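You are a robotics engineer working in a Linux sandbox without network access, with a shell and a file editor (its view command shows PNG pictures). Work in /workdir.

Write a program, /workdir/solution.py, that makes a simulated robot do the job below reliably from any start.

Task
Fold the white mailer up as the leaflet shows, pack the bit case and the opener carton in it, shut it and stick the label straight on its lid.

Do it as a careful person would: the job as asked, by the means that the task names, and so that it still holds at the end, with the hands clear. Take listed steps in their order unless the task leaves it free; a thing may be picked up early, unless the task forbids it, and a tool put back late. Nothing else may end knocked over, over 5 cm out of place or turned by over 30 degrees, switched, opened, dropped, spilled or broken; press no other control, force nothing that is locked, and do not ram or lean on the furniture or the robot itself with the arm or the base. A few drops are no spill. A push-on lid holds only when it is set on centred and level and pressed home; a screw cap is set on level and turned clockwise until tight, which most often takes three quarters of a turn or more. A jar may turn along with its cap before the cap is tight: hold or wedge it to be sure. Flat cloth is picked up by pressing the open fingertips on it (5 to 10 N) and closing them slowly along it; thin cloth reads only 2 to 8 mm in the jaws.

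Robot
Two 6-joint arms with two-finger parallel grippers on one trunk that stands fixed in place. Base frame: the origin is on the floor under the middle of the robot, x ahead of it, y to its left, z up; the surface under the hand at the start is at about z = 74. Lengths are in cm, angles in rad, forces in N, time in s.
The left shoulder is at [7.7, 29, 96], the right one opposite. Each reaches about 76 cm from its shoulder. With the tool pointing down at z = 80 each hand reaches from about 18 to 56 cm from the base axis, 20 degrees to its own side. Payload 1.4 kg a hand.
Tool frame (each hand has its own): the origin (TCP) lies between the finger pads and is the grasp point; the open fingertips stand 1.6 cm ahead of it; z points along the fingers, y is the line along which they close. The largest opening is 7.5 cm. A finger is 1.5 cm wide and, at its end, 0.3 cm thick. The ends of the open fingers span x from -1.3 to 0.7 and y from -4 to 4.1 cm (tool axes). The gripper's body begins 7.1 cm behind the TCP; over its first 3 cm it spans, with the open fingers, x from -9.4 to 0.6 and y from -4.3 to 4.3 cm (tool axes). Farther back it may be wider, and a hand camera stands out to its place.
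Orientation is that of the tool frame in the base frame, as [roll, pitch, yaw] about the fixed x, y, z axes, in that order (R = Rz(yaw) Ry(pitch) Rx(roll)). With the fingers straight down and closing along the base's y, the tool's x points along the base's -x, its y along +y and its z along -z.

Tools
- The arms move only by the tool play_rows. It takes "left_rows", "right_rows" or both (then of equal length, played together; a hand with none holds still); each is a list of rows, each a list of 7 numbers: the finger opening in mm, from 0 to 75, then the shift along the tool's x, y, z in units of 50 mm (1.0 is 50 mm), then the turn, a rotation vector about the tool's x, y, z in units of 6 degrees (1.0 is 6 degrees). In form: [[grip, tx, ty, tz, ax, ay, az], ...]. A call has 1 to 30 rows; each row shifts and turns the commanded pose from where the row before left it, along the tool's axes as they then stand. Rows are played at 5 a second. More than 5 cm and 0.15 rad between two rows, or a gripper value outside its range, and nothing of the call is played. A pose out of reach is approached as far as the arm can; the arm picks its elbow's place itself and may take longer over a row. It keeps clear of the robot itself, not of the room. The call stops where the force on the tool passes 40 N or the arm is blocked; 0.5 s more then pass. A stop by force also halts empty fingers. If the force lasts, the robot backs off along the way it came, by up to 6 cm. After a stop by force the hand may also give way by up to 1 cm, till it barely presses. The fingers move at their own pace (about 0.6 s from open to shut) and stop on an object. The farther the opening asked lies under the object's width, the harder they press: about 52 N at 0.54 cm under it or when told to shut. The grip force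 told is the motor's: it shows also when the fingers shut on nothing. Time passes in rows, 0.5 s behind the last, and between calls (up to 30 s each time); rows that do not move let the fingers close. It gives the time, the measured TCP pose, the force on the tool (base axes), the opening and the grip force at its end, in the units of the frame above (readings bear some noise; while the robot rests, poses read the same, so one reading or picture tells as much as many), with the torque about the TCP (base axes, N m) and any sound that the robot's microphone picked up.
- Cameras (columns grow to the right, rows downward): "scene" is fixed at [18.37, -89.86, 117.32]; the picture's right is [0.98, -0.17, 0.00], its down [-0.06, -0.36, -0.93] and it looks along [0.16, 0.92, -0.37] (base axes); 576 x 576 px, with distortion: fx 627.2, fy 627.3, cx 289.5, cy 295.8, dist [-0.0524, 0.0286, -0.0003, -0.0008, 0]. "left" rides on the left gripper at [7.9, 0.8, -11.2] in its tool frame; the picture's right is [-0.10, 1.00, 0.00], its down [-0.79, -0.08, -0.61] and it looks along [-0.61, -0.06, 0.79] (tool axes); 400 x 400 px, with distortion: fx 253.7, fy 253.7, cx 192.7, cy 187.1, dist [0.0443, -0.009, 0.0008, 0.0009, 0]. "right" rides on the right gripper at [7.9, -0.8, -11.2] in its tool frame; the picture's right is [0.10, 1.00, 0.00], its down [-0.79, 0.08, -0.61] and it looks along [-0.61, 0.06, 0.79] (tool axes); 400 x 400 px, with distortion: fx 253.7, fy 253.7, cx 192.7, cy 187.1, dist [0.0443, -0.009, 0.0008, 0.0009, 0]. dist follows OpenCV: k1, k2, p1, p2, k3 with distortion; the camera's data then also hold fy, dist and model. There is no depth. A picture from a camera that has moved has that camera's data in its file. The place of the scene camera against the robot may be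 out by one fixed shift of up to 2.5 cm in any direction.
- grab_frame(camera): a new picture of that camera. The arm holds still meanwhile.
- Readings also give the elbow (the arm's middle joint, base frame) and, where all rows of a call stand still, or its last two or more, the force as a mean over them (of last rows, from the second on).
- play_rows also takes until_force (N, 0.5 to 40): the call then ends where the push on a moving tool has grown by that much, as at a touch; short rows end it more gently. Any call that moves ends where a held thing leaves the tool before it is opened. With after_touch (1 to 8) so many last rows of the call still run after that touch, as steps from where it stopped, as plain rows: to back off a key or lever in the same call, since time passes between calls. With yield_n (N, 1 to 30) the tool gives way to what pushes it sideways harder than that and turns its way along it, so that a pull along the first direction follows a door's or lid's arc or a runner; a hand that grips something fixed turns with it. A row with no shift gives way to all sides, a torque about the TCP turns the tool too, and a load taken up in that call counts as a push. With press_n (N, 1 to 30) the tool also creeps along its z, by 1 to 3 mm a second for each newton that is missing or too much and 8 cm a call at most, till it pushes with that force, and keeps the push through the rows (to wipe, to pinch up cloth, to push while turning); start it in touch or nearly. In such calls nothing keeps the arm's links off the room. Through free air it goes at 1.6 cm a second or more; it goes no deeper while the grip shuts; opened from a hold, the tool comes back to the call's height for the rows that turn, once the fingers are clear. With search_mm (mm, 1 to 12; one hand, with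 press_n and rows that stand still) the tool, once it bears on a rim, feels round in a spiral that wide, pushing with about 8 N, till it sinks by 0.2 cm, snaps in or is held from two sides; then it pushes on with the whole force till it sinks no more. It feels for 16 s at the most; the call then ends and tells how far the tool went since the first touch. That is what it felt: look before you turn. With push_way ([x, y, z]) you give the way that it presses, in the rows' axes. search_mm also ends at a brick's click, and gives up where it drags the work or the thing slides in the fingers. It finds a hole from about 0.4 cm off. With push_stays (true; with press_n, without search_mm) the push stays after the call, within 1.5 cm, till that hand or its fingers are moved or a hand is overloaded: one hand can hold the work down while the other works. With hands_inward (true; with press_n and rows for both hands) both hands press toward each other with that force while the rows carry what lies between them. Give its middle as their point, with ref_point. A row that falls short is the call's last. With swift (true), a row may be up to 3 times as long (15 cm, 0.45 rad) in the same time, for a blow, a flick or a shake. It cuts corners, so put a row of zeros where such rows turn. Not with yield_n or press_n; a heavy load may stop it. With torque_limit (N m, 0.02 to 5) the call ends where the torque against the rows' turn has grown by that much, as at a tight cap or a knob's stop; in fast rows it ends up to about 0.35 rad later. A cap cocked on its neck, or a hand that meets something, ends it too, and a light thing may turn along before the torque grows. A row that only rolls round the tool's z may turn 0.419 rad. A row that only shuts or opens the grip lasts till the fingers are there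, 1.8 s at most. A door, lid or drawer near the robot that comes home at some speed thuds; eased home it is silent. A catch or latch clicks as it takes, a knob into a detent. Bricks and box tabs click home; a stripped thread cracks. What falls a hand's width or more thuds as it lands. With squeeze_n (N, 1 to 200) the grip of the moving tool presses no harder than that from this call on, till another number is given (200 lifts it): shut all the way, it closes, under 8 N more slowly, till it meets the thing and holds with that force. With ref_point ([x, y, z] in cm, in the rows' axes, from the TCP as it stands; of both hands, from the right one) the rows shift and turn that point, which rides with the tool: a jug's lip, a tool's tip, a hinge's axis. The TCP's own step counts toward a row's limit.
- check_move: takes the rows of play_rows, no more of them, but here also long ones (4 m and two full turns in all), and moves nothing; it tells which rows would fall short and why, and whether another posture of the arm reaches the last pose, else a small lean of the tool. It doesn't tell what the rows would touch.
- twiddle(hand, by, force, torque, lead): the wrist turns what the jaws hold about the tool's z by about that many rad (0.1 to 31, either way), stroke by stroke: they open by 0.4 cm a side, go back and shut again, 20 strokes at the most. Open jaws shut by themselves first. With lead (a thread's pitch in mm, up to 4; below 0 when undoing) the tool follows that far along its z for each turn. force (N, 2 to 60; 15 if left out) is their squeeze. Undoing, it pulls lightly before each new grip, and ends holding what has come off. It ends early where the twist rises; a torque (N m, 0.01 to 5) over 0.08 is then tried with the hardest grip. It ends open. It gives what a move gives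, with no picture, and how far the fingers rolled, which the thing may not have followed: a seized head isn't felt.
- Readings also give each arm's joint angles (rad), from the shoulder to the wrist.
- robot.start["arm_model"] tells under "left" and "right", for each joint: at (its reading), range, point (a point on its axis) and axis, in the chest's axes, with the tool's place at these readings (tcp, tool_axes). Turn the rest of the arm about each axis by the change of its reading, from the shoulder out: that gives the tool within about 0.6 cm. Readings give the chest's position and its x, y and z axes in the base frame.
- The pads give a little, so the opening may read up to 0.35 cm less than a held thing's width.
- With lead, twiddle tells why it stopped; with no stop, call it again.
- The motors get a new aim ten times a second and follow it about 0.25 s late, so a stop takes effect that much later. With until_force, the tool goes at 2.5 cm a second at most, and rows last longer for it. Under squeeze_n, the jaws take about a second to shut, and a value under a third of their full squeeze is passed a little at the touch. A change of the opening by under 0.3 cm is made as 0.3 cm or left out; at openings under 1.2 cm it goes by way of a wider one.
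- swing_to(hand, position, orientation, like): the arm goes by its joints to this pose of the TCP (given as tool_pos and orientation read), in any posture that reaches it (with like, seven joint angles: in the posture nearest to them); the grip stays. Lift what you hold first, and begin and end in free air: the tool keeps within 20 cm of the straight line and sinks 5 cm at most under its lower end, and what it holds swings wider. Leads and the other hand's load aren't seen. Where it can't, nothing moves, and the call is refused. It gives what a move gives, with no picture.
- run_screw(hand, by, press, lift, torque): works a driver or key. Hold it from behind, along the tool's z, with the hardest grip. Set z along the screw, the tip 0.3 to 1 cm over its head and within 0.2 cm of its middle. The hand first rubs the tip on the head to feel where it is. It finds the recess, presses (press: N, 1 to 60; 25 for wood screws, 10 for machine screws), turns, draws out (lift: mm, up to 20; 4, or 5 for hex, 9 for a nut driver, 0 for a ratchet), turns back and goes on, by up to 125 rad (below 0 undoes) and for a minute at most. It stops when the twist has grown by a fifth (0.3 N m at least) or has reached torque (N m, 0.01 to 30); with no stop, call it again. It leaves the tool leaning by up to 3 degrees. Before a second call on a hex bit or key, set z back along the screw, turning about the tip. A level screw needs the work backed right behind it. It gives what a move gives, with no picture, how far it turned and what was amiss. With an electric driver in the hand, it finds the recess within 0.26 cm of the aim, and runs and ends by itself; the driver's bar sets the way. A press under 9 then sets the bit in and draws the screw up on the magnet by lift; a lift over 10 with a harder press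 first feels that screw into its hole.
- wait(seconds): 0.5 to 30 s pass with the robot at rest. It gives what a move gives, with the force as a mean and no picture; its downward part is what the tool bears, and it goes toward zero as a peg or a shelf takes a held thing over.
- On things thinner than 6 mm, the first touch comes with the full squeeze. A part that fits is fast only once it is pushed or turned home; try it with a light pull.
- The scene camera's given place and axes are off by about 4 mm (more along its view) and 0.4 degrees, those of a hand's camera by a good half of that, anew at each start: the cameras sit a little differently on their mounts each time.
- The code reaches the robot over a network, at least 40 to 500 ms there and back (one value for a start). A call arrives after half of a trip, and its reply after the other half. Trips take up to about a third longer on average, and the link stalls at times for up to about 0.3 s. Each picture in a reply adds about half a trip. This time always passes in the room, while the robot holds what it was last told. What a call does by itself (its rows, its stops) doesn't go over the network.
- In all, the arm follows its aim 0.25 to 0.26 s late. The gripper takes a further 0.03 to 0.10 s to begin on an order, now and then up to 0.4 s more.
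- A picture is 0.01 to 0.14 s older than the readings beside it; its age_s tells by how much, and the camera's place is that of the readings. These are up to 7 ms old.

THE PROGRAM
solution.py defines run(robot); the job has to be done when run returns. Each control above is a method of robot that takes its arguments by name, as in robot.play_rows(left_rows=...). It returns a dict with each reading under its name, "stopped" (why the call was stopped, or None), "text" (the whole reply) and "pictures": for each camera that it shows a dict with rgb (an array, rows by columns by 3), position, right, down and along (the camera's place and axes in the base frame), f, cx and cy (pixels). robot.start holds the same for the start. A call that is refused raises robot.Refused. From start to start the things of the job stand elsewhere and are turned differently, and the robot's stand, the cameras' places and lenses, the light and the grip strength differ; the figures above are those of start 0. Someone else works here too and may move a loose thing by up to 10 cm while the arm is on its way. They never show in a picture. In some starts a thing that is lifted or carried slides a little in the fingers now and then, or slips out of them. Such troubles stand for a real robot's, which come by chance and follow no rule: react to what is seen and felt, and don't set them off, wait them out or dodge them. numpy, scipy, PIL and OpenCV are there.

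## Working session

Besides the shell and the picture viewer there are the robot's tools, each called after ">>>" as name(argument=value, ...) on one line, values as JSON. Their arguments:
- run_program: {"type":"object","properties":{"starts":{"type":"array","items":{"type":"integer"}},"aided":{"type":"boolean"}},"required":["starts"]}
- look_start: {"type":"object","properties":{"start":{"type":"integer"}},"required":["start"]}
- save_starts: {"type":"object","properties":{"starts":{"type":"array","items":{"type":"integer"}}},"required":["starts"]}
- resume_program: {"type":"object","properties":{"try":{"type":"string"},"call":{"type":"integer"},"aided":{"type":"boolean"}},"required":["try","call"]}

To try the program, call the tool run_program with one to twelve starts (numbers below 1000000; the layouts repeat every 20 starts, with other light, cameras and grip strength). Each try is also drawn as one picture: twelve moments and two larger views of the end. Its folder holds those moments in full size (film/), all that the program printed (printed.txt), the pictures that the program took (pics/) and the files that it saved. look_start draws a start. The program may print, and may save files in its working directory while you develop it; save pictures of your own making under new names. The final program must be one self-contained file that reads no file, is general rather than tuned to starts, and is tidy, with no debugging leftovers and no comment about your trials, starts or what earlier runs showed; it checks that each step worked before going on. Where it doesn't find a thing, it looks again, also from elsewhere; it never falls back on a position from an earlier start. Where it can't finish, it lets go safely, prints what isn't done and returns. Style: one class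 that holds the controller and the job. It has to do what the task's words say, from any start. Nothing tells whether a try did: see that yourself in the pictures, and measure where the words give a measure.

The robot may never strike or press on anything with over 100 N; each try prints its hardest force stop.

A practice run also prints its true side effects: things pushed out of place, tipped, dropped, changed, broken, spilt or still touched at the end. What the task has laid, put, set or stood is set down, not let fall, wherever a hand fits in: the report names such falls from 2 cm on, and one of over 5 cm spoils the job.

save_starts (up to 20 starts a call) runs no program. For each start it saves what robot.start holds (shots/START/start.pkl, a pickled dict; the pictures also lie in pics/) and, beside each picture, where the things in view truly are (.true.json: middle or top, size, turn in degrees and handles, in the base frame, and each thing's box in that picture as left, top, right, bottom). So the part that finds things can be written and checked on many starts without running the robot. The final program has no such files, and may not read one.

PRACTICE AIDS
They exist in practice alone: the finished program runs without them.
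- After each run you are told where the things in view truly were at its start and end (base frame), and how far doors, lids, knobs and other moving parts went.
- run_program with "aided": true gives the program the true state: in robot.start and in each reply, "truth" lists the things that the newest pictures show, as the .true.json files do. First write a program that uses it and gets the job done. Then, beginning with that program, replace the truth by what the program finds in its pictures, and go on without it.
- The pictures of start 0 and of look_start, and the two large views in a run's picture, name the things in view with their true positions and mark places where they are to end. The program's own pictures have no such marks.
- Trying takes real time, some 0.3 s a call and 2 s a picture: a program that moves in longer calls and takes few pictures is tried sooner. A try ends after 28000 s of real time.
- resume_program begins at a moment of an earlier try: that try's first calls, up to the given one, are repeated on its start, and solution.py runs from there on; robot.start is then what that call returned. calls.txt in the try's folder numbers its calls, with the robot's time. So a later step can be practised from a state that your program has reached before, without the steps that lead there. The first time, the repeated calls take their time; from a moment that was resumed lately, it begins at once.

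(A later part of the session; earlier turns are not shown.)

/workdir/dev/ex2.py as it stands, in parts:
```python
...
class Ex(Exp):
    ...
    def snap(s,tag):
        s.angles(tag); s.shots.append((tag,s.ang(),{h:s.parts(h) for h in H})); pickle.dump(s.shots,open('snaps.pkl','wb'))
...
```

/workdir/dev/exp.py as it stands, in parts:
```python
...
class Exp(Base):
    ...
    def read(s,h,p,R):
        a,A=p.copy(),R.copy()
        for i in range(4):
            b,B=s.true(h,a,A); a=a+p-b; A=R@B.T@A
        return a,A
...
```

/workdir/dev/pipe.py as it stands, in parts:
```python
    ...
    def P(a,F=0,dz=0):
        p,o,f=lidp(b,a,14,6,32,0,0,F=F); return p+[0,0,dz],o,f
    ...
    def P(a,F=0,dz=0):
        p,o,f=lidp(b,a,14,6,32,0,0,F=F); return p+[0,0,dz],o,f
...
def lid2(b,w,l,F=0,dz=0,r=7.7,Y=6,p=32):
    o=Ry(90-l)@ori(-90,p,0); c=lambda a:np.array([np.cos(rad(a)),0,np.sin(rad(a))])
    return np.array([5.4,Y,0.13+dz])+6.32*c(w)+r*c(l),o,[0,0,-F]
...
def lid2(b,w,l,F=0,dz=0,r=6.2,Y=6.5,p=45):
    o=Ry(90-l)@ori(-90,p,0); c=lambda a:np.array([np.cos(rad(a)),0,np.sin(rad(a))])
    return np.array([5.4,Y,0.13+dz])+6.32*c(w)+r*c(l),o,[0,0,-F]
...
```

```bash
cd /workdir && cat dev/pipe.py
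```

```text
from ex2 import *
rad=np.radians
L,R=H
def lidp(b,a,r,Y,p,tilt,g=75,side=1,F=0):
    o=Ry(90-a)@ori(-90,p,0)@Rx(tilt)
    return b.fin([5.4+r*np.cos(rad(a)),Y,0.13+r*np.sin(rad(a))],o,side,g),o,[0,0,-F]
K=np.array([(0,11.6,10.3,112,-22),(15,11.5,9,105,-18),(30,11.5,8,92,-14),(45,11.8,7,78,-10),(60,12.8,6.3,58,-4),(73,13.6,6,38,0)])
def KK(a): return [np.interp(a,K[:,0],K[:,i]) for i in range(5)]
def stepB(b):
    o=ori(22,0,-68); F=lambda p,o=o:b.fin(p,o,1,75)
    b.mv(L,([17,15,8],None),(F([15.5,16,5]),o),(F([15.5,15,1.5]),o),g=75,free=True)
    oh=ori(65,40,0)
    b.go(R,(b.tip[R][0]+[-2,0,4],None),([-1,-4,6],oh),([-1,-4,2],oh),g=50); b.mv(R,([-1,-4,0.4],oh),([-1,-4,0.4],oh,[0,0,-24]),step=0.7)
    b.mv(L,(F([15.5,15,0.3]),o),(F([17,10.3,0.3]),o),step=0.7); b.snap('under')
    P=lambda a,F=0:lidp(b,a,14,6,32,0,0,F=F)
    b.mv(L,*[lidp(b,*KK(a)) for a in np.linspace(6,66,11)],step=2); b.snap('up')
    b.mv(L,P(86),step=2); b.snap('around')
    b.mv(L,P(86),g=0); b.snap('pinch'); b.mv(L,P(88,8))
    b.mv(R,([-1,-4,1.5],oh),([-2,-10,10],oh),([-4,-26,16],ori(30,15,0)),free=True); b.snap('left')
def stepE(b):
    P=lambda a,F=0:lidp(b,a,14,6,32,0,0,F=F)
    b.mv(L,*[P(a,9) for a in np.linspace(92,120,6)],step=1.5); b.snap('120')
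    b.mv(L,*[P(a,8) for a in np.linspace(124,142,5)],step=1.5); b.snap('142'); b.pic('scene')
    b.upd(b.robot.wait(seconds=6)); b.angles('held')
    b.mv(L,*[P(a,5) for a in np.linspace(135,82,9)],step=2); b.snap('82')
def stepT(b):
    P=lambda a,F=0:lidp(b,a,14,6,32,0,0,F=F)
    b.mv(L,P(80),g=14); b.snap('loose')
    b.mv(L,lidp(b,72,13.3,6,46,0,14,-1),step=2); b.snap('72')
    b.mv(L,*[lidp(b,*KK(a),g=14,side=-1) for a in np.linspace(62,45,4)],step=2); b.snap('45')
    b.mv(L,*[lidp(b,*KK(a),g=30,side=-1) for a in np.linspace(45,22,4)],g=30,step=2); b.snap('22')
    b.mv(L,(b.tip[L][0]+[-2,9,1],None),step=1.5); b.snap('out')
    b.go(L,([10,26,16],ori(0,10,-20))); b.pic('scene'); b.angles('tipped'); log({k:(v['centre'],v.get('yaw')) for k,v in b.truth.items() if k in('white mailer','lid','front wall','back wall')})
def setframe(b,c,a):
    old=(b.c.copy(),b.a); b.c=np.array([c[0],c[1],74.]); b.a=a; Q=Rz(old[1]-a)
    b.tip={h:(Rz(-a)@(old[0]-b.c)+Q@t[0],Q@t[1],*[Q@f for f in t[2:]]) for h,t in b.tip.items()}
def wallp(h,th,F=0,X=-5.4,z=0.13,Y=4.5,p=35,r=3.2):
    a=rad(th); sg=SG[h]
    return np.array([X,sg*Y,z])+r*np.array([-np.cos(a),0,np.sin(a)]),Ry(th-90)@ori(-90*sg,p,0),[0,0,-F]
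def stepD(b):
    m=b.truth['white mailer']; a=m['yaw']+90; t=m['tilt']
    setframe(b,np.array(m['centre'])+Rz(a)@[5.4*np.cos(rad(t))-5.4,0,0],a)
    W=lambda t,r=3.2,F=0,th=None:wallp(R,t if th is None else th,F,5.4-10.8*np.cos(rad(t)),0.13+10.8*np.sin(rad(t)),r=r)
    b.mv(R,([-6,-16,22],ori(60,30,-10)),W(t,9),g=55,free=True)
    b.mv(R,W(t),step=1.5); b.snap('around'); b.mv(R,W(t),g=0); b.snap('pinched')
    b.mv(R,W(55),step=1.5)
    setframe(b,(37,2),0)
    b.mv(R,W(55),step=1.5); b.snap('moved')
    b.mv(R,*[W(x,th=55+(55-x)*0.3,F=min(3,(55-x)/5)) for x in np.linspace(50,0,8)],step=1.5); b.snap('down')
    b.mv(R,*[wallp(R,x,8) for x in np.linspace(75,104,5)],step=1.5); b.snap('104')
    b.mv(R,wallp(R,97,12),wallp(R,92,15)); b.snap('92'); b.pic('scene')
def mo(h,y,p,r): return ori(SG[h]*y,p,SG[h]*r)
def earp(h,k,th,e,rho=3.4,r=3.4,off=0.6):
    n=('L' if h==L else 'R')+('bear' if k>0 else 'fear')
    return pt({'front':th,'back':th,n:e},n,[k*(5.4+r),SG[h]*(9+rho),-off])
def stepEars(b,h,back=67):
    sg=SG[h]; m=lambda x,y,z:np.array([x,sg*y,z])
    o=mo(h,15,25,-52); o2=mo(h,25,35,-35); P=lambda e,th,**k:earp(h,1,th,e,**k)
    b.go(h,(m(9,22,10),o),(P(-18,back)+m(0,4,0.5),o),(P(-18,back),o),g=0)
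    b.mv(h,*[(P(e,th),o) for e,th in ((0,75),(20,82),(40,84),(60,84),(80,84))],(P(105,84),mo(h,20,30,-43)),(P(132,84),o2),step=1.2); b.snap('bear')
    b.upd(b.robot.wait(seconds=3))
    b.mv(h,(P(105,84),mo(h,20,30,-43)),(P(75,84),o),(P(55,84),o),(P(55,84)+m(0,4,3),o),step=1.5,free=True); b.snap('  rel')
    o=mo(h,-75,40,-5); P=lambda e,**k:earp(h,-1,90,e,**k)
    b.go(h,(m(-3,20,11),mo(h,-30,30,-25)),(P(-18)+m(0,4,3),o),(P(-18),o))
    b.mv(h,*[(P(e),o) for e in np.linspace(0,132,8)],step=1.2); b.snap('fear')
    b.upd(b.robot.wait(seconds=3))
    b.mv(h,*[(P(e),o) for e in (105,80,55)],(P(55)+m(0,4,4),o),step=1.5,free=True); b.snap('  rel'); b.pic('scene')
OTH={L:R,R:L}
def flapp(b,h,y,z,pitch=0,roll=-25,g=0,X=-1.5):
    o=mo(h,0,pitch,roll); return b.fin([X,SG[h]*y,z],o,-SG[h],g)+[0,SG[h]*0.3,0],o
def stepScoop(b,h,lean=68):
    k=OTH[h]; F=lambda *a,**kw:flapp(b,h,*a,**kw)
    b.mv(k,wallp(k,80,6),wallp(k,62,0),wallp(k,62,0,z=3.6)); b.snap('lifted')
    b.go(h,F(24,9,0,-30),F(25,3,0,-50),F(24,1.0,0,-50),g=0)
    b.mv(h,F(20.3,0.9,0,-50),step=1); b.snap('under')
    b.mv(k,wallp(k,64,0),wallp(k,lean,15),step=1); b.snap('down')
    b.mv(h,F(19.8,1.8,0,-48),F(19,3,0,-42),F(17.8,4.8,5,-36),F(15.8,6.8,12,-30),step=1.2); b.snap('a')
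    b.mv(h,F(13,8.7,18),step=1.2); b.snap('b')
def stepHalf(b,h):
    F=lambda *a:flapp(b,h,*a,g=65)
    b.mv(h,F(12,9,18,-20),g=65,step=1.2)
    b.mv(h,F(10,9.7,22,-15),F(7.5,9.7,25,-20),step=1.2); b.snap('c')
    b.mv(h,F(5.3,8.6,25,-22),F(4.0,7.0,25,-22),step=1.2); b.snap('d')
    for P1,P2 in (((4.0,5.8),(9.8,4.3)),((4.6,4.4),(9.7,3.7))):
        w,g=b.jaws(h,P1,P2,pitch=25,X=-1.5); b.mv(h,w,g=g,step=0.5); b.snap('r')
def lidq(b,h,a,r,Y,p,g=45,side=1,F=0):
    sg=SG[h]; o=Ry(90-a)@ori(-90*sg,p,0)
    return b.fin([5.4+r*np.cos(rad(a)),sg*Y,0.13+r*np.sin(rad(a))],o,side*sg,g),o,[0,0,-F]
def lean(h,t,f,F=0,r=3.2,dz=0):
    return wallp(h,t+f,F,5.4-10.8*np.cos(rad(t)),0.13+dz+10.8*np.sin(rad(t)),r=r)
def roofpt(t,f,r=4.3,off=0.13):
    a=rad(t+f); return np.array([5.4-10.8*np.cos(rad(t))-r*np.cos(a)-off*np.sin(a),0,0.13+10.8*np.sin(rad(t))+r*np.sin(a)-off*np.cos(a)])
def sidej(b,h,P1,P2,z=3,pitch=-22):
    """(depth,Y) of the inner faces of the inner and the outer fingertip, box on its back"""
    sg=SG[h]; d=np.subtract(P2,P1); c=np.add(P1,P2)/2; y=np.degrees(np.arctan2(-d[0],d[1]))
    return ([5.3+c[0],sg*c[1],z],ori(sg*y,pitch*np.clip(1-y/90,0,1),0)),10*np.hypot(*d)
def backp(a,N=0,r=5.2,Y=-2.5,off=0.5):
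    return [5.4+r*np.cos(rad(a))+off*np.sin(rad(a)),Y,0.13+r*np.sin(rad(a))-off*np.cos(rad(a))],ori(90,22,12),N*np.array([-0.25,0,-0.97])
def stepE2(b,top=157,N=28):
    P=lambda a,F=0:lidp(b,a,14,6,32,0,0,F=F)
    b.mv(L,P(92,0)); setframe(b,(36,-1),0); b.mv(L,P(92,0),P(92,9),step=1.5); b.snap('carried')
    b.mv(L,*[P(a,9) for a in np.linspace(98,139,9)],step=1.5); b.snap('139')
    o=backp(0)[1]
    b.go(R,([3,-14,14],o),backp(138,off=4)[:2],g=0)
    b.mv(R,backp(138),backp(142,12),step=1); b.snap('touch')
    b.mv(L,P(142),g=70); b.snap('open')
    b.mv(R,backp(149,20),backp(top,N),step=0.5); b.snap('press'); b.pic('scene')
    b.upd(b.robot.wait(seconds=6)); b.angles('held')
    b.mv(R,backp(149,14),backp(141,8),step=0.5); b.snap('back')
    b.mv(L,P(139),g=0); b.mv(L,P(139,8)); b.snap('pinch')
    b.mv(R,backp(138,off=4),([3,-14,14],o),([-4,-26,16],ori(30,15,0)),free=True)
    b.mv(L,*[P(a,5) for a in np.linspace(134,94,8)],step=2); b.snap('94')
    b.mv(L,P(94),g=50); b.snap('free'); b.mv(L,P(92),g=0)
def frontp(a,N=0,r=5.0,Y=-5.5,off=0.5):
    o=ori(90,np.interp(a,[25,110],[25,32]),np.interp(a,[25,80,150],[-36,-20,-10]))
    return [-5.4-r*np.cos(rad(a))-off*np.sin(rad(a)),Y,0.13+r*np.sin(rad(a))-off*np.cos(rad(a))],o,N*np.array([0.28,0,-0.96])
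def stepFront(b,top=155,N=26):
    def P(a,F=0,dz=0):
        p,o,f=lidp(b,a,14,6,32,0,0,F=F); return p+[0,0,dz],o,f
    b.mv(L,P(92,0,1.5),P(90,0,4),step=1.5); setframe(b,(39.3,2),8); b.mv(L,P(83,0,7.5),step=1.5); b.snap('lifted')
    o=frontp(0)[1]
    q=ori(90,22,-15); b.go(R,([-13,-9,10],q),([-13,-5.5,1.3],q),([-11.5,-5.5,1.0],ori(90,24,-26)),([-9.5,-5.5,0.9],o),g=0); b.snap('under')
    b.mv(L,P(83,0,0.3),P(83),step=1); b.snap('down')
    b.mv(L,P(82),g=45); p,q,_=P(82); o=ori(-90,32,0)
    b.go(L,(p+[0,10.5,1],q),([-2,15,10],o),([-0.5,4,3],o)); b.mv(L,([-0.5,4,2],o),g=0); b.snap('over')
    b.mv(L,([-0.5,4,0.45],o),([-0.5,4,0.45],o,[0,0,-28]),step=0.7); b.snap('held'); b.pic('scene')
    b.mv(R,*[frontp(a) for a in (22,32,45,60,75)],step=1); b.snap('broken')
    b.mv(R,frontp(55),frontp(35))
    o=ori(-90,32,8)
    b.mv(L,([-0.5,4,1.2],o),([2.8,5.5,1.2],o),([2.8,5.5,0.45],o),([2.8,5.5,0.45],o,[0,0,-26]),step=1); b.snap('moved')
    b.mv(R,*[frontp(a) for a in np.linspace(50,138,9)],frontp(146,14),frontp(top,N),step=1.5); b.snap('press')
    for i in range(3): b.upd(b.robot.wait(seconds=2.5)); b.angles('held'); log(b.where(R)[0])
    b.mv(R,*[frontp(a) for a in np.linspace(142,72,8)],step=2.5); b.snap('rel'); b.pic('scene')
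def stepFront(b,top=155,N=26):
    def P(a,F=0,dz=0):
        p,o,f=lidp(b,a,14,6,32,0,0,F=F); return p+[0,0,dz],o,f
    b.mv(L,P(92,0,1.5),P(90,0,4),step=1.5); setframe(b,(39.3,2),8); b.mv(L,P(86,0,3),P(86,0,0),step=1.5); b.snap('placed')
    W=lambda th,F=0,r=3.3:wallp(R,th,F,p=26,r=r,Y=5)
    o=W(44)[1]; J=lambda x,z:(np.array([x,-5,z])+3.75*np.array([np.sin(rad(44)),0,np.cos(rad(44))]),o)
    b.go(R,([-9,-9,12],W(70)[1]),J(-12.4,3),J(-12.4,0.9),g=75); b.snap('ready')
    b.mv(L,P(85,0,3),P(83,0,7.5),step=1.5); b.snap('lifted')
    b.mv(R,J(-9.3,0.9),step=1); b.snap('under')
    b.mv(L,P(83,0,0.3),P(83),step=1.2); b.snap('down')
    for g in (50,25):
        b.mv(R,(J(-9.3,0.9)[0]+(W(44)[0]-J(-9.3,0.9)[0])*(75-g)/75,o),g=g)
    b.mv(R,W(44),g=0); b.snap('pinched')
    b.mv(R,W(50,6),*[W(x,10) for x in (60,75,90)],step=1.5); b.snap('90')
    b.mv(L,P(79)); b.mv(L,P(81),g=45); p,q,_=P(81); o=ori(-90,32,8)
    b.go(L,(p+[0,10.5,1],q),([0,15,10],o),([2.6,5.5,3],o)); b.mv(L,([2.6,5.5,2],o),g=0); b.snap('over')
    b.mv(L,([2.6,5.5,0.45],o),([2.6,5.5,0.45],o,[0,0,-26]),step=0.7); b.snap('held')
    b.mv(R,W(70,3),W(55)); b.mv(R,W(55),g=30); b.mv(R,W(60,r=8)); b.mv(R,W(60,r=8),g=0); b.snap('out')
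    b.go(R,frontp(30,r=7.5)[:2],frontp(30)[:2])
    b.mv(R,*[frontp(a) for a in np.linspace(50,138,9)],frontp(146,14),frontp(top,N),step=1.5); b.snap('press')
    for i in range(3): b.upd(b.robot.wait(seconds=2.5)); b.angles('held'); log(b.where(R)[0])
    b.mv(R,*[frontp(a) for a in np.linspace(142,72,8)],step=2.5); b.snap('rel'); b.pic('scene')
def stepPinch(b,h):
    W=lambda th,F=0,r=3.2:wallp(h,th,F,r=r)
    b.mv(h,W(75,r=8.5),W(92,r=8.5),g=0,free=True); b.mv(h,W(92,r=8.5),g=35); b.mv(h,W(92),step=1.5); b.mv(h,W(92),g=0); b.mv(h,W(92,10)); b.snap('pinch')
def stepEars2(b,h,top=152,r=2.0,rho=3.7):
    sg=SG[h]; m=lambda x,y,z:np.array([x,sg*y,z])
    o=mo(h,45,0,-60); P=lambda e,th=84:earp(h,1,th,e,rho=rho,r=r)
    b.go(h,(m(9,22,10),o),(P(-52)+m(1,4,0.5),o),(P(-52),o),g=0)
    b.mv(h,*[(P(e),o) for e in np.linspace(-30,top,11)],step=1.2); b.snap('bear')
    b.upd(b.robot.wait(seconds=4)); b.angles('held')
    b.mv(h,*[(P(e),o) for e in (130,105,80,60)],(P(60)+m(0,4,3),o),step=1.5,free=True); b.snap('  rel')
    o=mo(h,-75,50,0); P=lambda e:earp(h,-1,90,e,rho=rho,r=r)
    b.go(h,(m(-3,20,11),mo(h,-30,30,-25)),(P(-52)+m(0,4,3),o),(P(-52),o))
    b.mv(h,*[(P(e),mo(h,-75,50,np.interp(e,[110,150],[0,-15]))) for e in np.linspace(-30,top,11)],step=1.2); b.snap('fear')
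    b.upd(b.robot.wait(seconds=4)); b.angles('held')
    b.mv(h,*[(P(e),o) for e in (130,105,80,60)],(P(60)+m(0,4,4),o),step=1.5,free=True); b.snap('  rel'); b.pic('scene')
def recentre(b):
    m=b.truth['white mailer']; setframe(b,m['centre'],m['yaw']+90)
def stepEars2(b,h,top=158,r=2.0,rho=3.6):
    sg=SG[h]; m=lambda x,y,z:np.array([x,sg*y,z]); recentre(b)
    O=lambda e:mo(h,np.interp(e,[-50,30,100],[0,12,35]),np.interp(e,[-50,100],[5,-8]),-58); P=lambda e,th=83:earp(h,1,th,e,rho=rho,r=r)
    o=O(-50); b.go(h,(m(9,19,6),o),(m(11,15,2.4),o),(m(10.8,11.6,2.2),o),g=0)
    b.mv(h,*[(P(e),O(e)) for e in np.linspace(-30,top,11)],step=1.2); b.snap('bear')
    b.upd(b.robot.wait(seconds=4)); b.angles('held'); o=O(100)
    b.mv(h,*[(P(e),o) for e in (130,105,80,60)],(P(60)+m(0,4,3),o),step=1.5,free=True); b.snap('  rel')
    o=mo(h,-75,50,0); P=lambda e:earp(h,-1,90,e,rho=rho,r=r)
    b.go(h,(m(-3,20,11),mo(h,-30,30,-25)),(P(-58)+m(-2,4,3),o),(P(-58)+m(-1,0,0),o))
    b.mv(h,*[(P(e),mo(h,-75,50,np.interp(e,[110,150],[0,-15]))) for e in np.linspace(-40,top,11)],step=1.2); b.snap('fear')
    b.upd(b.robot.wait(seconds=4)); b.angles('held')
    b.mv(h,*[(P(e),o) for e in (130,105,80,60)],(P(60)+m(0,4,4),o),step=1.5,free=True); b.snap('  rel'); b.pic('scene')
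def said(b): return [l for l in b.r['text'].split('\n') if not l.startswith(('left','right','chest','clock'))]
def stepRoll(b,h,X=-1):
    recentre(b)
    def J(P1,P2,step=0.5):
        w,g=b.jaws(h,P1,P2,pitch=25,X=X); b.mv(h,w,g=g,step=step); b.snap('r')
    F=lambda *a:flapp(b,h,*a,g=65,X=X)
    b.mv(h,F(12,9,18,-20),g=65,step=1.2)
    b.mv(h,F(10,9.7,22,-15),F(7.5,9.7,25,-20),step=1.2); b.snap('c')
    b.mv(h,F(5.3,8.6,25,-22),F(4.0,7.0,25,-22),step=1.2); b.snap('d')
    J((4.0,5.8),(9.8,4.3)); J((4.6,4.4),(9.7,3.7)); J((5.2,3.8),(9.8,3.4)); J((6.0,3.2),(9.8,3.0)); J((6.8,2.8),(9.8,2.7)); J((7.5,2.5),(9.8,2.5)); J((8.1,2.4),(9.6,2.4))
    b.d(h,[0,0,0],g=0); b.snap('shut'); log(said(b)); b.pic(OTH[h])
    b.d(h,[0,0,0],g=35); b.snap('open'); b.d(h,[0,0,8]);  b.snap('up'); b.pic(h); b.pic('scene')
def stepTap(b,h,X=5.9):
    sg=SG[h]; m=lambda x,y,z:np.array([x,sg*y,z]); o=mo(h,0,0,-58)
    b.go(h,(m(8.5,16,5),o),(m(8.5,7,4.2),o),g=0)
    b.mv(h,(m(X,7,4.2),o),step=0.8); b.snap('tap')
    b.mv(h,(m(8,7,4.2),o),(m(8,16,5),o),free=True); b.snap('  rel')
def stepScoop(b,h,lean=90):
    k=OTH[h]; F=lambda *a,**kw:flapp(b,h,*a,**kw)
    b.mv(k,wallp(k,80,6),wallp(k,62,0),wallp(k,62,0,z=3.6)); b.snap('lifted')
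    b.go(h,F(24,9,0,-30),F(25,3,0,-50),F(24,1.0,0,-50),g=0)
    b.mv(h,F(20.3,0.9,0,-50),step=1); b.snap('under')
    b.mv(k,wallp(k,64,0),wallp(k,lean,15),step=1); b.snap('down')
    b.mv(h,F(19.8,1.8,0,-48),F(19,3,5,-42),F(17.8,4.8,18,-36),F(15.8,6.8,30,-30),step=1.2); b.snap('a')
    b.mv(h,F(13,8.7,33),step=1.2); b.snap('b')
def stepRoll(b,h,X=-1,p=33):
    recentre(b)
    def J(P1,P2,step=0.5):
        w,g=b.jaws(h,P1,P2,pitch=p,X=X); b.mv(h,w,g=g,step=step); b.snap('r')
    F=lambda *a:flapp(b,h,*a,g=65,X=X)
    b.mv(h,F(12,9,p,-20),g=65,step=1.2)
    b.mv(h,F(10,9.7,p,-15),F(7.5,9.7,p,-20),step=1.2); b.snap('c')
    b.mv(h,F(5.3,8.6,p,-22),F(4.0,7.0,p,-22),step=1.2); b.snap('d')
    J((4.0,5.8),(9.8,4.3)); J((4.6,4.4),(9.7,3.7)); J((5.2,3.8),(9.8,3.4)); J((6.0,3.2),(9.8,3.0)); J((6.8,2.8),(9.8,2.7)); J((7.5,2.5),(9.8,2.5)); J((8.1,2.4),(9.6,2.4))
    b.d(h,[0,0,0],g=0); b.snap('shut')
    for i in range(2): b.r=b.robot.wait(seconds=1); b.upd(b.r); log(said(b),b.r[h+'_opening']); b.angles('w')
    b.d(h,[0,0,0],g=35); b.snap('open'); b.d(h,[0,0,8]);  b.snap('up'); b.pic(h); b.pic(OTH[h])
def lid2(b,w,l,F=0,dz=0,r=7.7,Y=6,p=32):
    o=Ry(90-l)@ori(-90,p,0); c=lambda a:np.array([np.cos(rad(a)),0,np.sin(rad(a))])
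    return np.array([5.4,Y,0.13+dz])+6.32*c(w)+r*c(l),o,[0,0,-F]
def stepE3(b,top=157,N=28,back=45):
    P=lambda w,l=None,F=0:lid2(b,w,w if l is None else l,F)
    Q=lambda a,F=0:(P(a)[0],P(a-12)[1],[0,0,-F])
    b.mv(L,Q(92)); setframe(b,(36,-1),0); b.mv(L,Q(92),step=1.5); b.snap('carried'); recentre(b)
    for a in (100,110,120,130,139): b.mv(L,Q(a-5,8),Q(a,8),step=1.5); b.snap(str(a))
    o=backp(0)[1]; recentre(b)
    b.go(R,([3,-14,14],o),backp(138,off=4)[:2],g=0)
    b.mv(R,backp(138),backp(142,12),step=1); b.snap('touch')
    b.two({L:[P(top,top-20)],R:[backp(149,20),backp(top,N)]},step=0.5); b.snap('press')
    b.upd(b.robot.wait(seconds=3)); b.angles('held')
    b.mv(L,*[P(top-3,top-a) for a in (30,40,back+5)],step=1); b.snap('bent'); b.pic('scene')
    b.upd(b.robot.wait(seconds=3)); b.angles('held')
    b.mv(L,P(top-3,top-30)); b.snap('eased')
    b.two({L:[P(139,115,8)],R:[backp(149,14),backp(141,8)]},step=0.5); b.snap('back')
    b.mv(R,backp(138,off=4),([3,-14,14],o),([-4,-26,16],ori(30,15,0)),free=True)
    b.mv(L,*[P(a,max(a-24,78),4) for a in np.linspace(134,96,8)],step=2); b.snap('94')
    b.mv(L,P(96,78),g=50); b.snap('free')
K=np.array([(0,11.6,10.3,112,-22),(15,11.5,9,105,-18),(30,11.5,8,92,-14),(45,11.8,7,78,-10),(60,12.3,6.6,60,-4),(75,12.5,6.5,45,0),(140,12.5,6.5,45,0)])
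def stepB2(b):
    o=ori(22,0,-68); F=lambda p,o=o:b.fin(p,o,1,75)
    b.mv(L,([17,15,8],None),(F([15.5,16,5]),o),(F([15.5,15,1.5]),o),g=75,free=True)
    oh=ori(60,40,0)
    b.go(R,(b.tip[R][0]+[-2,0,4],None),([-3,-5,6],oh),([-3,-5,2],oh),g=50); b.mv(R,([-3,-5,0.4],oh),([-3,-5,0.4],oh,[0,0,-25]),step=0.7)
    b.mv(L,(F([15.5,15,0.3]),o),(F([17,10.3,0.3]),o),step=0.7); b.snap('under')
    b.mv(L,*[lidp(b,*KK(a)) for a in np.linspace(6,66,11)],step=2); b.snap('up')
    b.mv(L,*[lidp(b,*KK(a)) for a in (75,85,96)],step=2); b.snap('96')
    for g in (50,25,0): b.mv(L,lidp(b,*KK(96),g=g),g=g)
    b.snap('pinch'); b.mv(L,lidp(b,*KK(98),g=0,F=7))
    b.mv(R,([-3,-5,1.5],oh),([-5,-11,8],oh),([-4,-26,16],ori(30,15,0)),free=True); b.snap('left')
def lid2(b,w,l,F=0,dz=0,r=6.2,Y=6.5,p=45):
    o=Ry(90-l)@ori(-90,p,0); c=lambda a:np.array([np.cos(rad(a)),0,np.sin(rad(a))])
    return np.array([5.4,Y,0.13+dz])+6.32*c(w)+r*c(l),o,[0,0,-F]
def stepE3(b,top=157,N=28,back=45):
    P=lambda w,l=None,F=0:lid2(b,w,w if l is None else l,F)
    for a in (110,120,130,137): b.mv(L,P(a-5,F=7),P(a,F=7),step=1.5); b.snap(str(a))
    o=backp(0)[1]; recentre(b)
    b.go(R,([3,-14,14],o),backp(136,off=4)[:2],g=0)
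    b.mv(R,backp(136),backp(141,12),step=1); b.snap('touch')
    b.two({L:[P(top,top-22)],R:[backp(149,20),backp(top,N)]},step=0.5); b.snap('press')
    b.upd(b.robot.wait(seconds=3)); b.angles('held')
    b.mv(L,*[P(top-3,top-a) for a in (30,40,back+5)],step=1); b.snap('bent'); b.pic('scene')
    b.upd(b.robot.wait(seconds=3)); b.angles('held')
    b.mv(L,P(top-3,top-30)); b.snap('eased')
    b.two({L:[P(139,115,7)],R:[backp(149,14),backp(141,8)]},step=0.5); b.snap('back')
    b.mv(R,backp(138,off=4),([3,-14,14],o),([-4,-26,16],ori(30,15,0)),free=True)
    b.mv(L,*[P(a,a-24,4) for a in np.linspace(134,96,8)],step=2); b.snap('94')
    b.mv(L,P(96,72),g=50); b.snap('free')
def stepFront2(b,top=156,N=27):
    P=lambda dz=0,w=95,l=68:lid2(b,w,l,0,dz)
    b.mv(L,P(),g=0)
    b.mv(L,P(1.5),P(4),step=1.5); setframe(b,(39.3,2),8); b.mv(L,P(4),P(0),step=1.5); b.snap('placed'); recentre(b)
    W=lambda th,F=0,r=3.3:wallp(R,th,F,p=26,r=r,Y=5)
    o=W(44)[1]; J=lambda x,z:(np.array([x,-5,z])+3.75*np.array([np.sin(rad(44)),0,np.cos(rad(44))]),o)
    b.go(R,([-9,-9,12],W(70)[1]),J(-12.4,3),J(-12.4,0.9),g=75); b.snap('ready')
    b.mv(L,P(3),P(7.5,l=62),step=1.5); b.snap('lifted')
    b.mv(R,J(-9.3,0.9),step=1); b.snap('under')
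    b.mv(L,P(0.8),step=1.2); b.snap('down')
    for g in (50,25):
        b.mv(R,(J(-9.3,0.9)[0]+(W(44)[0]-J(-9.3,0.9)[0])*(75-g)/75,o),g=g)
    b.mv(R,W(44),g=0); b.snap('pinched')
    b.mv(L,P(0.3),g=45)
    b.mv(R,W(50,6),*[W(x,10) for x in (60,75,90)],step=1.5); b.snap('90'); recentre(b)
    p,q,_=P(); o=ori(-90,32,8)
    b.go(L,(p+[0,9,3],q),([0,15,10],o),([2.6,5.5,3],o)); b.mv(L,([2.6,5.5,2],o),g=0); b.snap('over')
    b.mv(L,([2.6,5.5,0.45],o),([2.6,5.5,0.45],o,[0,0,-26]),step=0.7); b.snap('held')
    b.mv(R,W(70,3),W(55)); b.mv(R,W(55),g=30); b.mv(R,W(60,r=8)); b.mv(R,W(60,r=8),g=0); b.snap('out')
    b.go(R,frontp(30,r=7.5)[:2],frontp(30)[:2])
    b.mv(R,*[frontp(a) for a in np.linspace(50,138,9)],frontp(146,14),frontp(top,N),step=1.5); b.snap('press')
    b.upd(b.robot.wait(seconds=6)); b.angles('held')
    b.mv(R,*[frontp(a) for a in np.linspace(142,72,8)],step=2.5); b.snap('rel'); b.pic('scene')
def stepHome(b,h):
    sg=SG[h]; o=mo(h,-80,8,10); P=lambda z,F=0:([-0.3,sg*8.9,z],o,[0,0,-F])
    b.go(h,([-1,sg*11,10.5],mo(h,-40,20,0)),P(8.5),g=0)
    b.mv(h,P(6.7),P(6.7,24),step=0.5); b.snap('press')
    b.mv(h,P(9)); b.snap('rel')
```

```bash
cd /workdir && python - <<'E'
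s=open('dev/pipe.py').read()
s=s.replace("P=lambda dz=0,w=95,l=68:lid2(b,w,l,0,dz)","P=lambda dz=0,w=95,l=72:lid2(b,w,l,0,dz)").replace("b.mv(L,P(3),P(7.5,l=62),step=1.5); b.snap('lifted')","b.mv(L,P(3),P(6.5,l=70),step=1.5); b.snap('lifted')")
open('dev/pipe.py','w').write(s)
E
cat dev/kin.py dev/bm.py; cat sheet.sh last.sh; ls runs | tail -3
```

```text
import numpy as np
from scipy.spatial.transform import Rotation as Rot
def rv(v): return Rot.from_rotvec(v).as_matrix()
def logR(R): return Rot.from_matrix(R).as_rotvec()
def Rx(d): return rv([np.radians(d),0,0])
def Ry(d): return rv([0,np.radians(d),0])
def Rz(d): return rv([0,0,np.radians(d)])
DOWN=np.diag([-1.,1,-1])
IDX=[0,1,3,4,5,6]
def axrot(a,t):
    K=np.array([[0,-a[2],a[1]],[a[2],0,-a[0]],[-a[1],a[0],0]])
    return np.eye(3)+np.sin(t)*K+(1-np.cos(t))*K@K
class Arm:
    def __init__(s,m,chest=(0,0,96.)):
        s.at=np.array(m['at'])[IDX]; s.rng=np.array(m['range'])[IDX]
        s.pt=np.array(m['point'])[IDX]+chest; s.ax=np.array(m['axis'])[IDX]
        s.ax/=np.linalg.norm(s.ax,axis=1)[:,None]
        s.tcp=np.array(m['tcp'])+chest
        u,_,v=np.linalg.svd(np.array(m['tool_axes']).T); s.R=u@v
    def fk(s,q,full=False):
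        R=np.eye(3); t=np.zeros(3); P=[];A=[]
        for i in range(6):
            P.append(R@s.pt[i]+t); A.append(R@s.ax[i])
            Q=axrot(s.ax[i],q[i]-s.at[i])
            t=t+R@(s.pt[i]-Q@s.pt[i]); R=R@Q
        p=R@s.tcp+t
        if full: return p,R@s.R,np.array(P),np.array(A)
        return p,R@s.R
    def jac(s,q):
        p,R,P,A=s.fk(q,True)
        return p,R,np.vstack([np.cross(A,p-P).T,A.T])
    def ik(s,p,R,q0=None,it=60):
        q=np.array(s.at if q0 is None else q0,float)
        W=np.array([1,1,1,20,20,20.])
        for i in range(it):
            pp,RR,J=s.jac(q)
            e=np.r_[p-pp,logR(R@RR.T)]*W
            if np.linalg.norm(e)<1e-3: break
            J=J*W[:,None]
            d=np.linalg.solve(J.T@J+0.5*np.eye(6),J.T@e)
            d*=min(1,0.4/np.abs(d).max())
            q=q+d
        return q,np.linalg.norm(e),np.minimum(q-s.rng[:,0],s.rng[:,1]-q)
SG={'left':1,'right':-1}
LIM=np.array([[-2.583,3.019],[-1.536,2.059],[0.035,3.054],[-1.536,1.536],[0.035,3.107],[-2.059,2.059]])
EX,EY,EZ=np.eye(3)
def afk(h,q,full=False):
    s=SG[h]; B=np.array([6,30.*s,96]); R1=axrot(EZ,-s*q[0]); S=B+R1@[2.,0,0]
    R2=R1@axrot(EY,q[1]); E=S+R2@[0,0,26.4]
    R3=R2@axrot(EY,q[2]-np.pi/2); F=E+R3@[24.5,0,6.]
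    R4=R3@axrot(EY,q[3]-np.pi/2); W=F+R4@[0,0,-7.4]
    R5=R4@axrot(EX,s*(q[4]-np.pi/2)); R=R5@axrot(EZ,s*q[5])@DOWN
    p=W+R@[4.405,0,16.63]
    if full: return p,R,np.array([B,S,E,F,W,W]),np.array([-s*EZ,R1[:,1],R1[:,1],R1[:,1],s*R4[:,0],s*R5[:,2]])
    return p,R
def aik(h,p,R):
    s=SG[h]; W=p-R@[4.405,0,16.63]-[6,30.*s,96]; th=np.arctan2(W[1],W[0])
    M=axrot(EZ,-th)@R@DOWN
    psi=np.arctan2(M[0,2],M[2,2]); a5=np.arcsin(np.clip(-M[1,2],-1,1)); a6=np.arctan2(M[1,0],M[1,1])
    r=np.hypot(W[0],W[1])-2+7.4*np.sin(psi); z=W[2]+7.4*np.cos(psi)
    L2=np.hypot(24.5,6); d=np.hypot(r,z); c=(d*d-26.4**2-L2*L2)/(2*26.4*L2)
    b=np.arccos(np.clip(c,-1,1))
    q2=np.arctan2(r,z)-np.arctan2(L2*np.sin(b),26.4+L2*np.cos(b))
    q3=b-np.arctan2(24.5,6)+np.pi/2
    q=np.array([-s*th,q2,q3,psi-q2-q3+np.pi,s*a5+np.pi/2,s*a6])
    m=min(np.minimum(q-LIM[:,0],LIM[:,1]-q).min(),b-0.25 if c<1 else -0.25-(c-1))
    return q,m
from hm import *
def sym(p): return p+[(x,-y) for x,y in p[::-1]]
PAN={'base':(None,None,None,sym([(-5.4,9.33),(5.4,9.33)])),
 'front':('base',(-5.4,0),(0,1),sym([(-11.6,9.0),(-5.4,9.0)])),
 'back':('base',(5.4,0),(0,-1),sym([(5.4,9.0),(11.72,9.0)])),
 'lid':('back',(11.72,0),(0,-1),sym([(11.72,8.15),(22.15,8.15)])),
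 'tuck':('lid',(22.15,0),(0,-1),sym([(22.15,7.75),(25.6,7.75),(26.7,7.45),(27.55,6.6),(27.85,5.5)]))}
for n,s in (('L',1),('R',-1)):
    m=lambda p:[(x,s*y) for x,y in p]
    PAN[n+'fear']=('front',(0,s*9.0),(s,0),m([(-11.45,9),(-11.35,11.3),(-9.95,13.75),(-6.1,13.75),(-5.75,13.4),(-5.75,9)]))
    PAN[n+'bear']=('back',(0,s*9.0),(s,0),m([(11.55,9),(11.4,11.4),(9.95,13.75),(6.1,13.75),(5.75,13.4),(5.75,9)]))
    PAN[n+'wing']=('lid',(0,s*8.15),(s,0),m([(12.05,8.15),(12.05,9.0),(12.35,9.9),(13.1,11.0),(14.4,12.2),(16.5,13.5),(19.6,13.5),(21.55,8.15)]))
    PAN[n+'outer']=('base',(0,s*9.33),(s,0),m([(-5.55,9.33),(-5.55,15.65),(5.55,15.65),(5.55,9.33)]))
    PAN[n+'top']=(n+'outer',(0,s*15.65),(s,0),m([(-5.2,15.65),(-5.2,16.32),(5.2,16.32),(5.2,15.65)]))
    PAN[n+'inner']=(n+'top',(0,s*16.32),(s,0),m([(-5.2,16.32),(-4.85,22.25),(4.85,22.25),(5.2,16.32)]))
NAME={'front':'front wall','back':'back wall','lid':'lid','tuck':'tuck flap'}
for n,w in (('L','left '),('R','right ')):
    NAME.update({n+'fear':w+'front ear',n+'bear':w+'back ear',n+'wing':w+'lid wing',n+'outer':w+'outer wall',n+'top':w+'wall top',n+'inner':w+'inner wall'})
def frames(A):
    F={}
    for n,(par,o,ax,_) in PAN.items():
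        if par is None: F[n]=(np.eye(3),np.zeros(3)); continue
        Q=axrot(np.array([*ax,0.]),np.radians(A.get(n,0))); o=np.array([*o,0.13]); R,t=F[par]
        F[n]=(R@Q,R@(o-Q@o)+t)
    return F
def pt(A,n,p):
    R,t=frames(A)[n]; return R@np.array(p,float)+t
def panels(A):
    F=frames(A)
    return {n:np.array([(x,y,z) for x,y in PAN[n][3] for z in (0,0.26)])@F[n][0].T+F[n][1] for n in PAN}
def _dense(poly):
    P=np.array(poly,float);out=[]
    for a,b in zip(P,np.roll(P,-1,0)):
        k=int(np.linalg.norm(b-a)/0.3)+1; out+=[a+(b-a)*i/k for i in range(k)]
    g=np.mgrid[-12:28:0.4,-23:23:0.4].reshape(2,-1).T
    out+=[q for q in g if cv2.pointPolygonTest(P.astype(np.float32),(float(q[0]),float(q[1])),False)>0]
    return np.c_[out,np.full(len(out),0.13)]
DENSE={n:_dense(PAN[n][3]) for n in PAN}
PN=['tip','mid','fin','tip','mid','fin','body','j6','stalk','cam','j5','brk','j4','fore']
def clear(parts,A,lim=0.6):
    F=frames(A); out={}
    E=[ConvexHull(a).equations for a in parts]
    for n in PAN:
        P=DENSE[n]@F[n][0].T+F[n][1]
        d=[((P@e[:,:3].T+e[:,3]).max(1)).min()-0.13 for e in E]; i=int(np.argmin(d))
        if d[i]<lim: out[n]=(PN[i],round(d[i],1))
    return out
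def hh(p1,p2):
    best=(9,)
    for A,B,sw in ((p1,p2,0),(p2,p1,1)):
        for i,a in enumerate(A):
            e=ConvexHull(a).equations
            for j,b in enumerate(B):
                P=np.concatenate([b*(1-t)+np.roll(b,k,0)*t for t in (0,.33,.66) for k in (1,2,4,len(b)//2)])
                d=(P@e[:,:3].T+e[:,3]).max(1).min()
                if d<best[0]: best=(round(d,1),)+((PN[j],PN[i]) if sw else (PN[i],PN[j]))
    return best
def render(objs,views=((-90,0),(180,0),(180,90),(140,30)),k=8,size=440,centre=(2,0,9)):
    """objs: (points,colour); view: azimuth of the eye, elevation"""
    ims=[]
    for az,el in views:
        e=Rz(az)@Ry(-el)@EX; r=Rz(az)@EY; u=np.cross(e,r)
        im=np.full((size,size,3),255,np.uint8); zb=np.full((size,size),-1e9)
        for P,col in objs:
            Q=np.c_[size/2+(P-centre)@r*k,size/2-(P-centre)@u*k,(P-centre)@e*k]; Hh=ConvexHull(Q)
            for tri,eq in zip(Hh.simplices,Hh.equations):
                if eq[2]<1e-3: continue
                m=np.zeros((size,size),np.uint8); cv2.fillConvexPoly(m,np.round(Q[tri,:2]*8).astype(np.int32),1,shift=3)
                y,x=np.nonzero(m); z=np.clip(-(eq[0]*x+eq[1]*y+eq[3])/eq[2],Q[tri,2].min(),Q[tri,2].max()); w=z>zb[y,x]
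                zb[y[w],x[w]]=z[w]; im[y[w],x[w]]=np.array(col)*(0.45+0.55*abs(eq[:3]@[-.35,-.45,.82]))
        ims.append(im)
    return np.hstack(ims)
#!/bin/bash
# sheet.sh [snap indices]
cd /workdir; d=$(./last.sh); python3 dev/show.py 5 360 1.3 $d/p*.pkl
if [ $# -gt 0 ]; then python3 dev/snaps.py $d "$@" | sed 's/np.float64//g'; python3 -c "
import cv2,numpy as np
a=cv2.imread('tmp/a.png');b=cv2.imread('tmp/b.png');w=max(a.shape[1],b.shape[1])
cv2.imwrite('tmp/a.png',np.vstack([cv2.copyMakeBorder(i,0,0,0,w-i.shape[1],0) for i in (a,b)]))"; fi
#!/bin/bash
ls -d /workdir/runs/* | sort | tail -1
074_start11
075_start11
076_start11
```

>>> resume_program(try="075_start11", call=36, aided=true)

```text
start 11: the program crashed; ended at 116 s after 16 calls; force stops 1, the hardest at 43 N; side effects: swap box is still touched; swap box front is still touched; picture: runs/077_start11/film.png
truly, at the start (base frame, cm): white mailer middle [37.8, 2.7, 74.1], turned -87.0 degrees; bit case middle [37.4, 34.9, 74.9], turned -164.0 degrees; white mailer inside top [38.2, 2.7, 74.3], turned -87.0 degrees; opener carton middle [54.1, 35.6, 74.9], turned -175.0 degrees; label middle [50.2, -30.5, 81.5], turned -74.0 degrees; white mailer left inner wall middle [36.9, 22.1, 74.1], turned to 0.0 degrees (shut 90.0, open 0.0); white mailer left wall top middle [37.0, 18.6, 74.1], turned to 0.0 degrees (shut 90.0, open 0.0); white mailer left outer wall middle [37.2, 15.1, 74.1], turned to -0.0 degrees (shut 90.0, open 0.0); white mailer left front ear middle [28.8, 13.6, 74.1], turned to -0.0 degrees (shut 90.0, open 0.0); white mailer left back ear middle [45.6, 14.4, 74.1], turned to 0.0 degrees (shut 90.0, open 0.0); white mailer left lid wing middle [54.2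, 14.0, 74.1], turned to 0.0 degrees (shut 90.0, open 0.0); white mailer front wall middle [29.3, 2.3, 74.1], turned to 0.0 degrees (shut 90.0, open 0.0); white mailer back wall middle [46.3, 3.1, 74.1], turned to -0.0 degrees (shut 90.0, open 0.0); label feeder middle [54.3, -29.3, 77.7], turned -74.0 degrees; white mailer right inner wall middle [38.7, -16.7, 74.1], turned to 0.0 degrees (shut 90.0, open 0.0); white mailer lid middle [54.7, 3.5, 74.1], turned to -0.0 degrees (shut 90.0, open 0.0)
truly, at the end (base frame, cm): white mailer middle [40.8, 2.7, 74.1], turned -82.0 degrees; bit case middle [37.4, 34.9, 74.9], turned -164.0 degrees; white mailer inside top [41.2, 2.7, 74.3], turned -82.0 degrees; label middle [50.2, -30.5, 81.5], turned -74.0 degrees; white mailer right front ear middle [35.5, -9.6, 76.7], turned to 0.1 degrees (shut 90.0, open 0.0); white mailer front wall middle [33.8, 1.7, 76.8], turned to 58.2 degrees (shut 90.0, open 0.0); white mailer left back ear middle [46.3, 14.3, 77.1], turned to -42.8 degrees (shut 90.0, open 0.0); white mailer left outer wall middle [39.0, 15.0, 74.2], turned to 0.1 degrees (shut 90.0, open 0.0); white mailer back wall middle [46.2, 3.4, 77.3], turned to 88.6 degrees (shut 90.0, open 0.0); white mailer left wall top middle [38.6, 18.5, 74.2], turned to 0.0 degrees (shut 90.0, open 0.0); white mailer left front ear middle [32.3, 12.9, 76.7], turned to 0.5 degrees (shut 90.0, open 0.0); white mailer left lid wing middle [46.8, 14.1, 85.3], turned to 11.0 degrees (shut 90.0, open 0.0); white mailer right outer wall middle [42.5, -9.7, 74.2], turned to 0.4 degrees (shut 90.0, open 0.0); white mailer lid middle [48.6, 3.8, 85.1], turned to -25.4 degrees (shut 90.0, open 0.0); white mailer left inner wall middle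 [38.1, 21.9, 74.2], turned to 0.0 degrees (shut 90.0, open 0.0); white mailer right wall top middle [43.0, -13.2, 74.2], turned to 0.2 degrees (shut 90.0, open 0.0)
truly, parts that move: white mailer left inner wall turns from 90 (shut) to 0 (open) degrees: 0 at the start, 0 to 0 on the way, 0 at the end; white mailer left wall top turns from 90 (shut) to 0 (open) degrees: 0 at the start, 0 to 0 on the way, 0 at the end; white mailer left outer wall turns from 90 (shut) to 0 (open) degrees: -0 at the start, -0 to 0.5 on the way, 0.1 at the end; white mailer left front ear turns from 90 (shut) to 0 (open) degrees: -0 at the start, -0 to 0.6 on the way, 0.5 at the end; white mailer left back ear turns from 90 (shut) to 0 (open) degrees: 0 at the start, -42.8 to 0 on the way, -42.8 at the end; white mailer left lid wing turns from 90 (shut) to 0 (open) degrees: 0 at the start, 0 to 11.2 on the way, 11 at the end; white mailer front wall turns from 90 (shut) to 0 (open) degrees: 0 at the start, 0 to 86.4 on the way, 58.2 at the end; white mailer back wall turns from 90 (shut) to 0 (open) degrees: -0 at the start, -0 to 110.7 on the way, 88.6 at the end
Traceback (most recent call last):
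  File "solution.py", line 5, in run
    b.todo('T3'); stepFront2(b)
                  ~~~~~~~~~~^^^
  File "/workdir/dev/pipe.py", line 290, in stepFront2
    b.mv(R,W(70,3),W(55)); b.mv(R,W(55),g=30); b.mv(R,W(60,r=8)); b.mv(R,W(60,r=8),g=0); b.snap('out')
    ~~~~^^^^^^^^^^^^^^^^^
  File "/workdir/dev/exp.py", line 52, in mv
    if not ok and not s.lenient: raise Halt()
                                 ^^^^^^^^^^^^
exp.Halt
```

```bash
cd /workdir && grep -v ' tip \[' $(./last.sh)/log.txt
```

```text
    placed back=97 lid=-25 Lbear=-43 Lwing=5 | box [ 0.1  -0.01  0.3 ] 0 1
    ready back=97 lid=-25 Lbear=-43 Lwing=5 | box [0.  0.  0.3] 0 1
    lifted back=82 lid=-26 Lbear=-43 Lwing=5 | box [0.34 0.26 5.2 ] 0 15
    under back=84 lid=-29 Lbear=-43 Lwing=5 | box [0.93 0.17 5.2 ] 0 16
    down back=105 lid=-30 Lbear=-43 Lwing=4 | box [ 1.3  -0.08  1.4 ] 0 3
    pinched front=43 back=99 lid=-26 Lbear=-43 Lwing=4 | box [1.07 0.45 0.5 ] 0 1
    90 front=86 back=93 lid=-25 Lbear=-43 Lwing=11 | box [1.17 0.44 0.1 ] 0 0
   near {'lid': (-0.3, 'mid', array([3., 6., 3.])), 'tuck': (-0.0, 'fin', array([ 6.,  8., 13.])), 'Lwing': (-0.3, 'mid', array([3., 6., 3.])), 'back': (-0.3, 'mid', array([3., 6., 3.])), 'Lbear': (0.2, 'mid', array([2., 7., 4.]))}
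    over front=86 back=89 lid=-25 Lbear=-43 Lwing=11 | box [0.  0.  0.1] 0 0
    held front=86 back=89 lid=-25 Lbear=-43 Lwing=11 | box [0.  0.  0.1] 0 0
[115.7] right cmd [32.83 -3.79 78.77] err [ 0.28 -0.05  0.52] rot [-0.8  3.1 -0. ] F [-6.1, -2.1, 11.9] open 0.25 ['stopped in row 7 (right hand): the force on the tool passed its limit at 43 N (the readings are from after the stop); the commanded pose is now the me']
```

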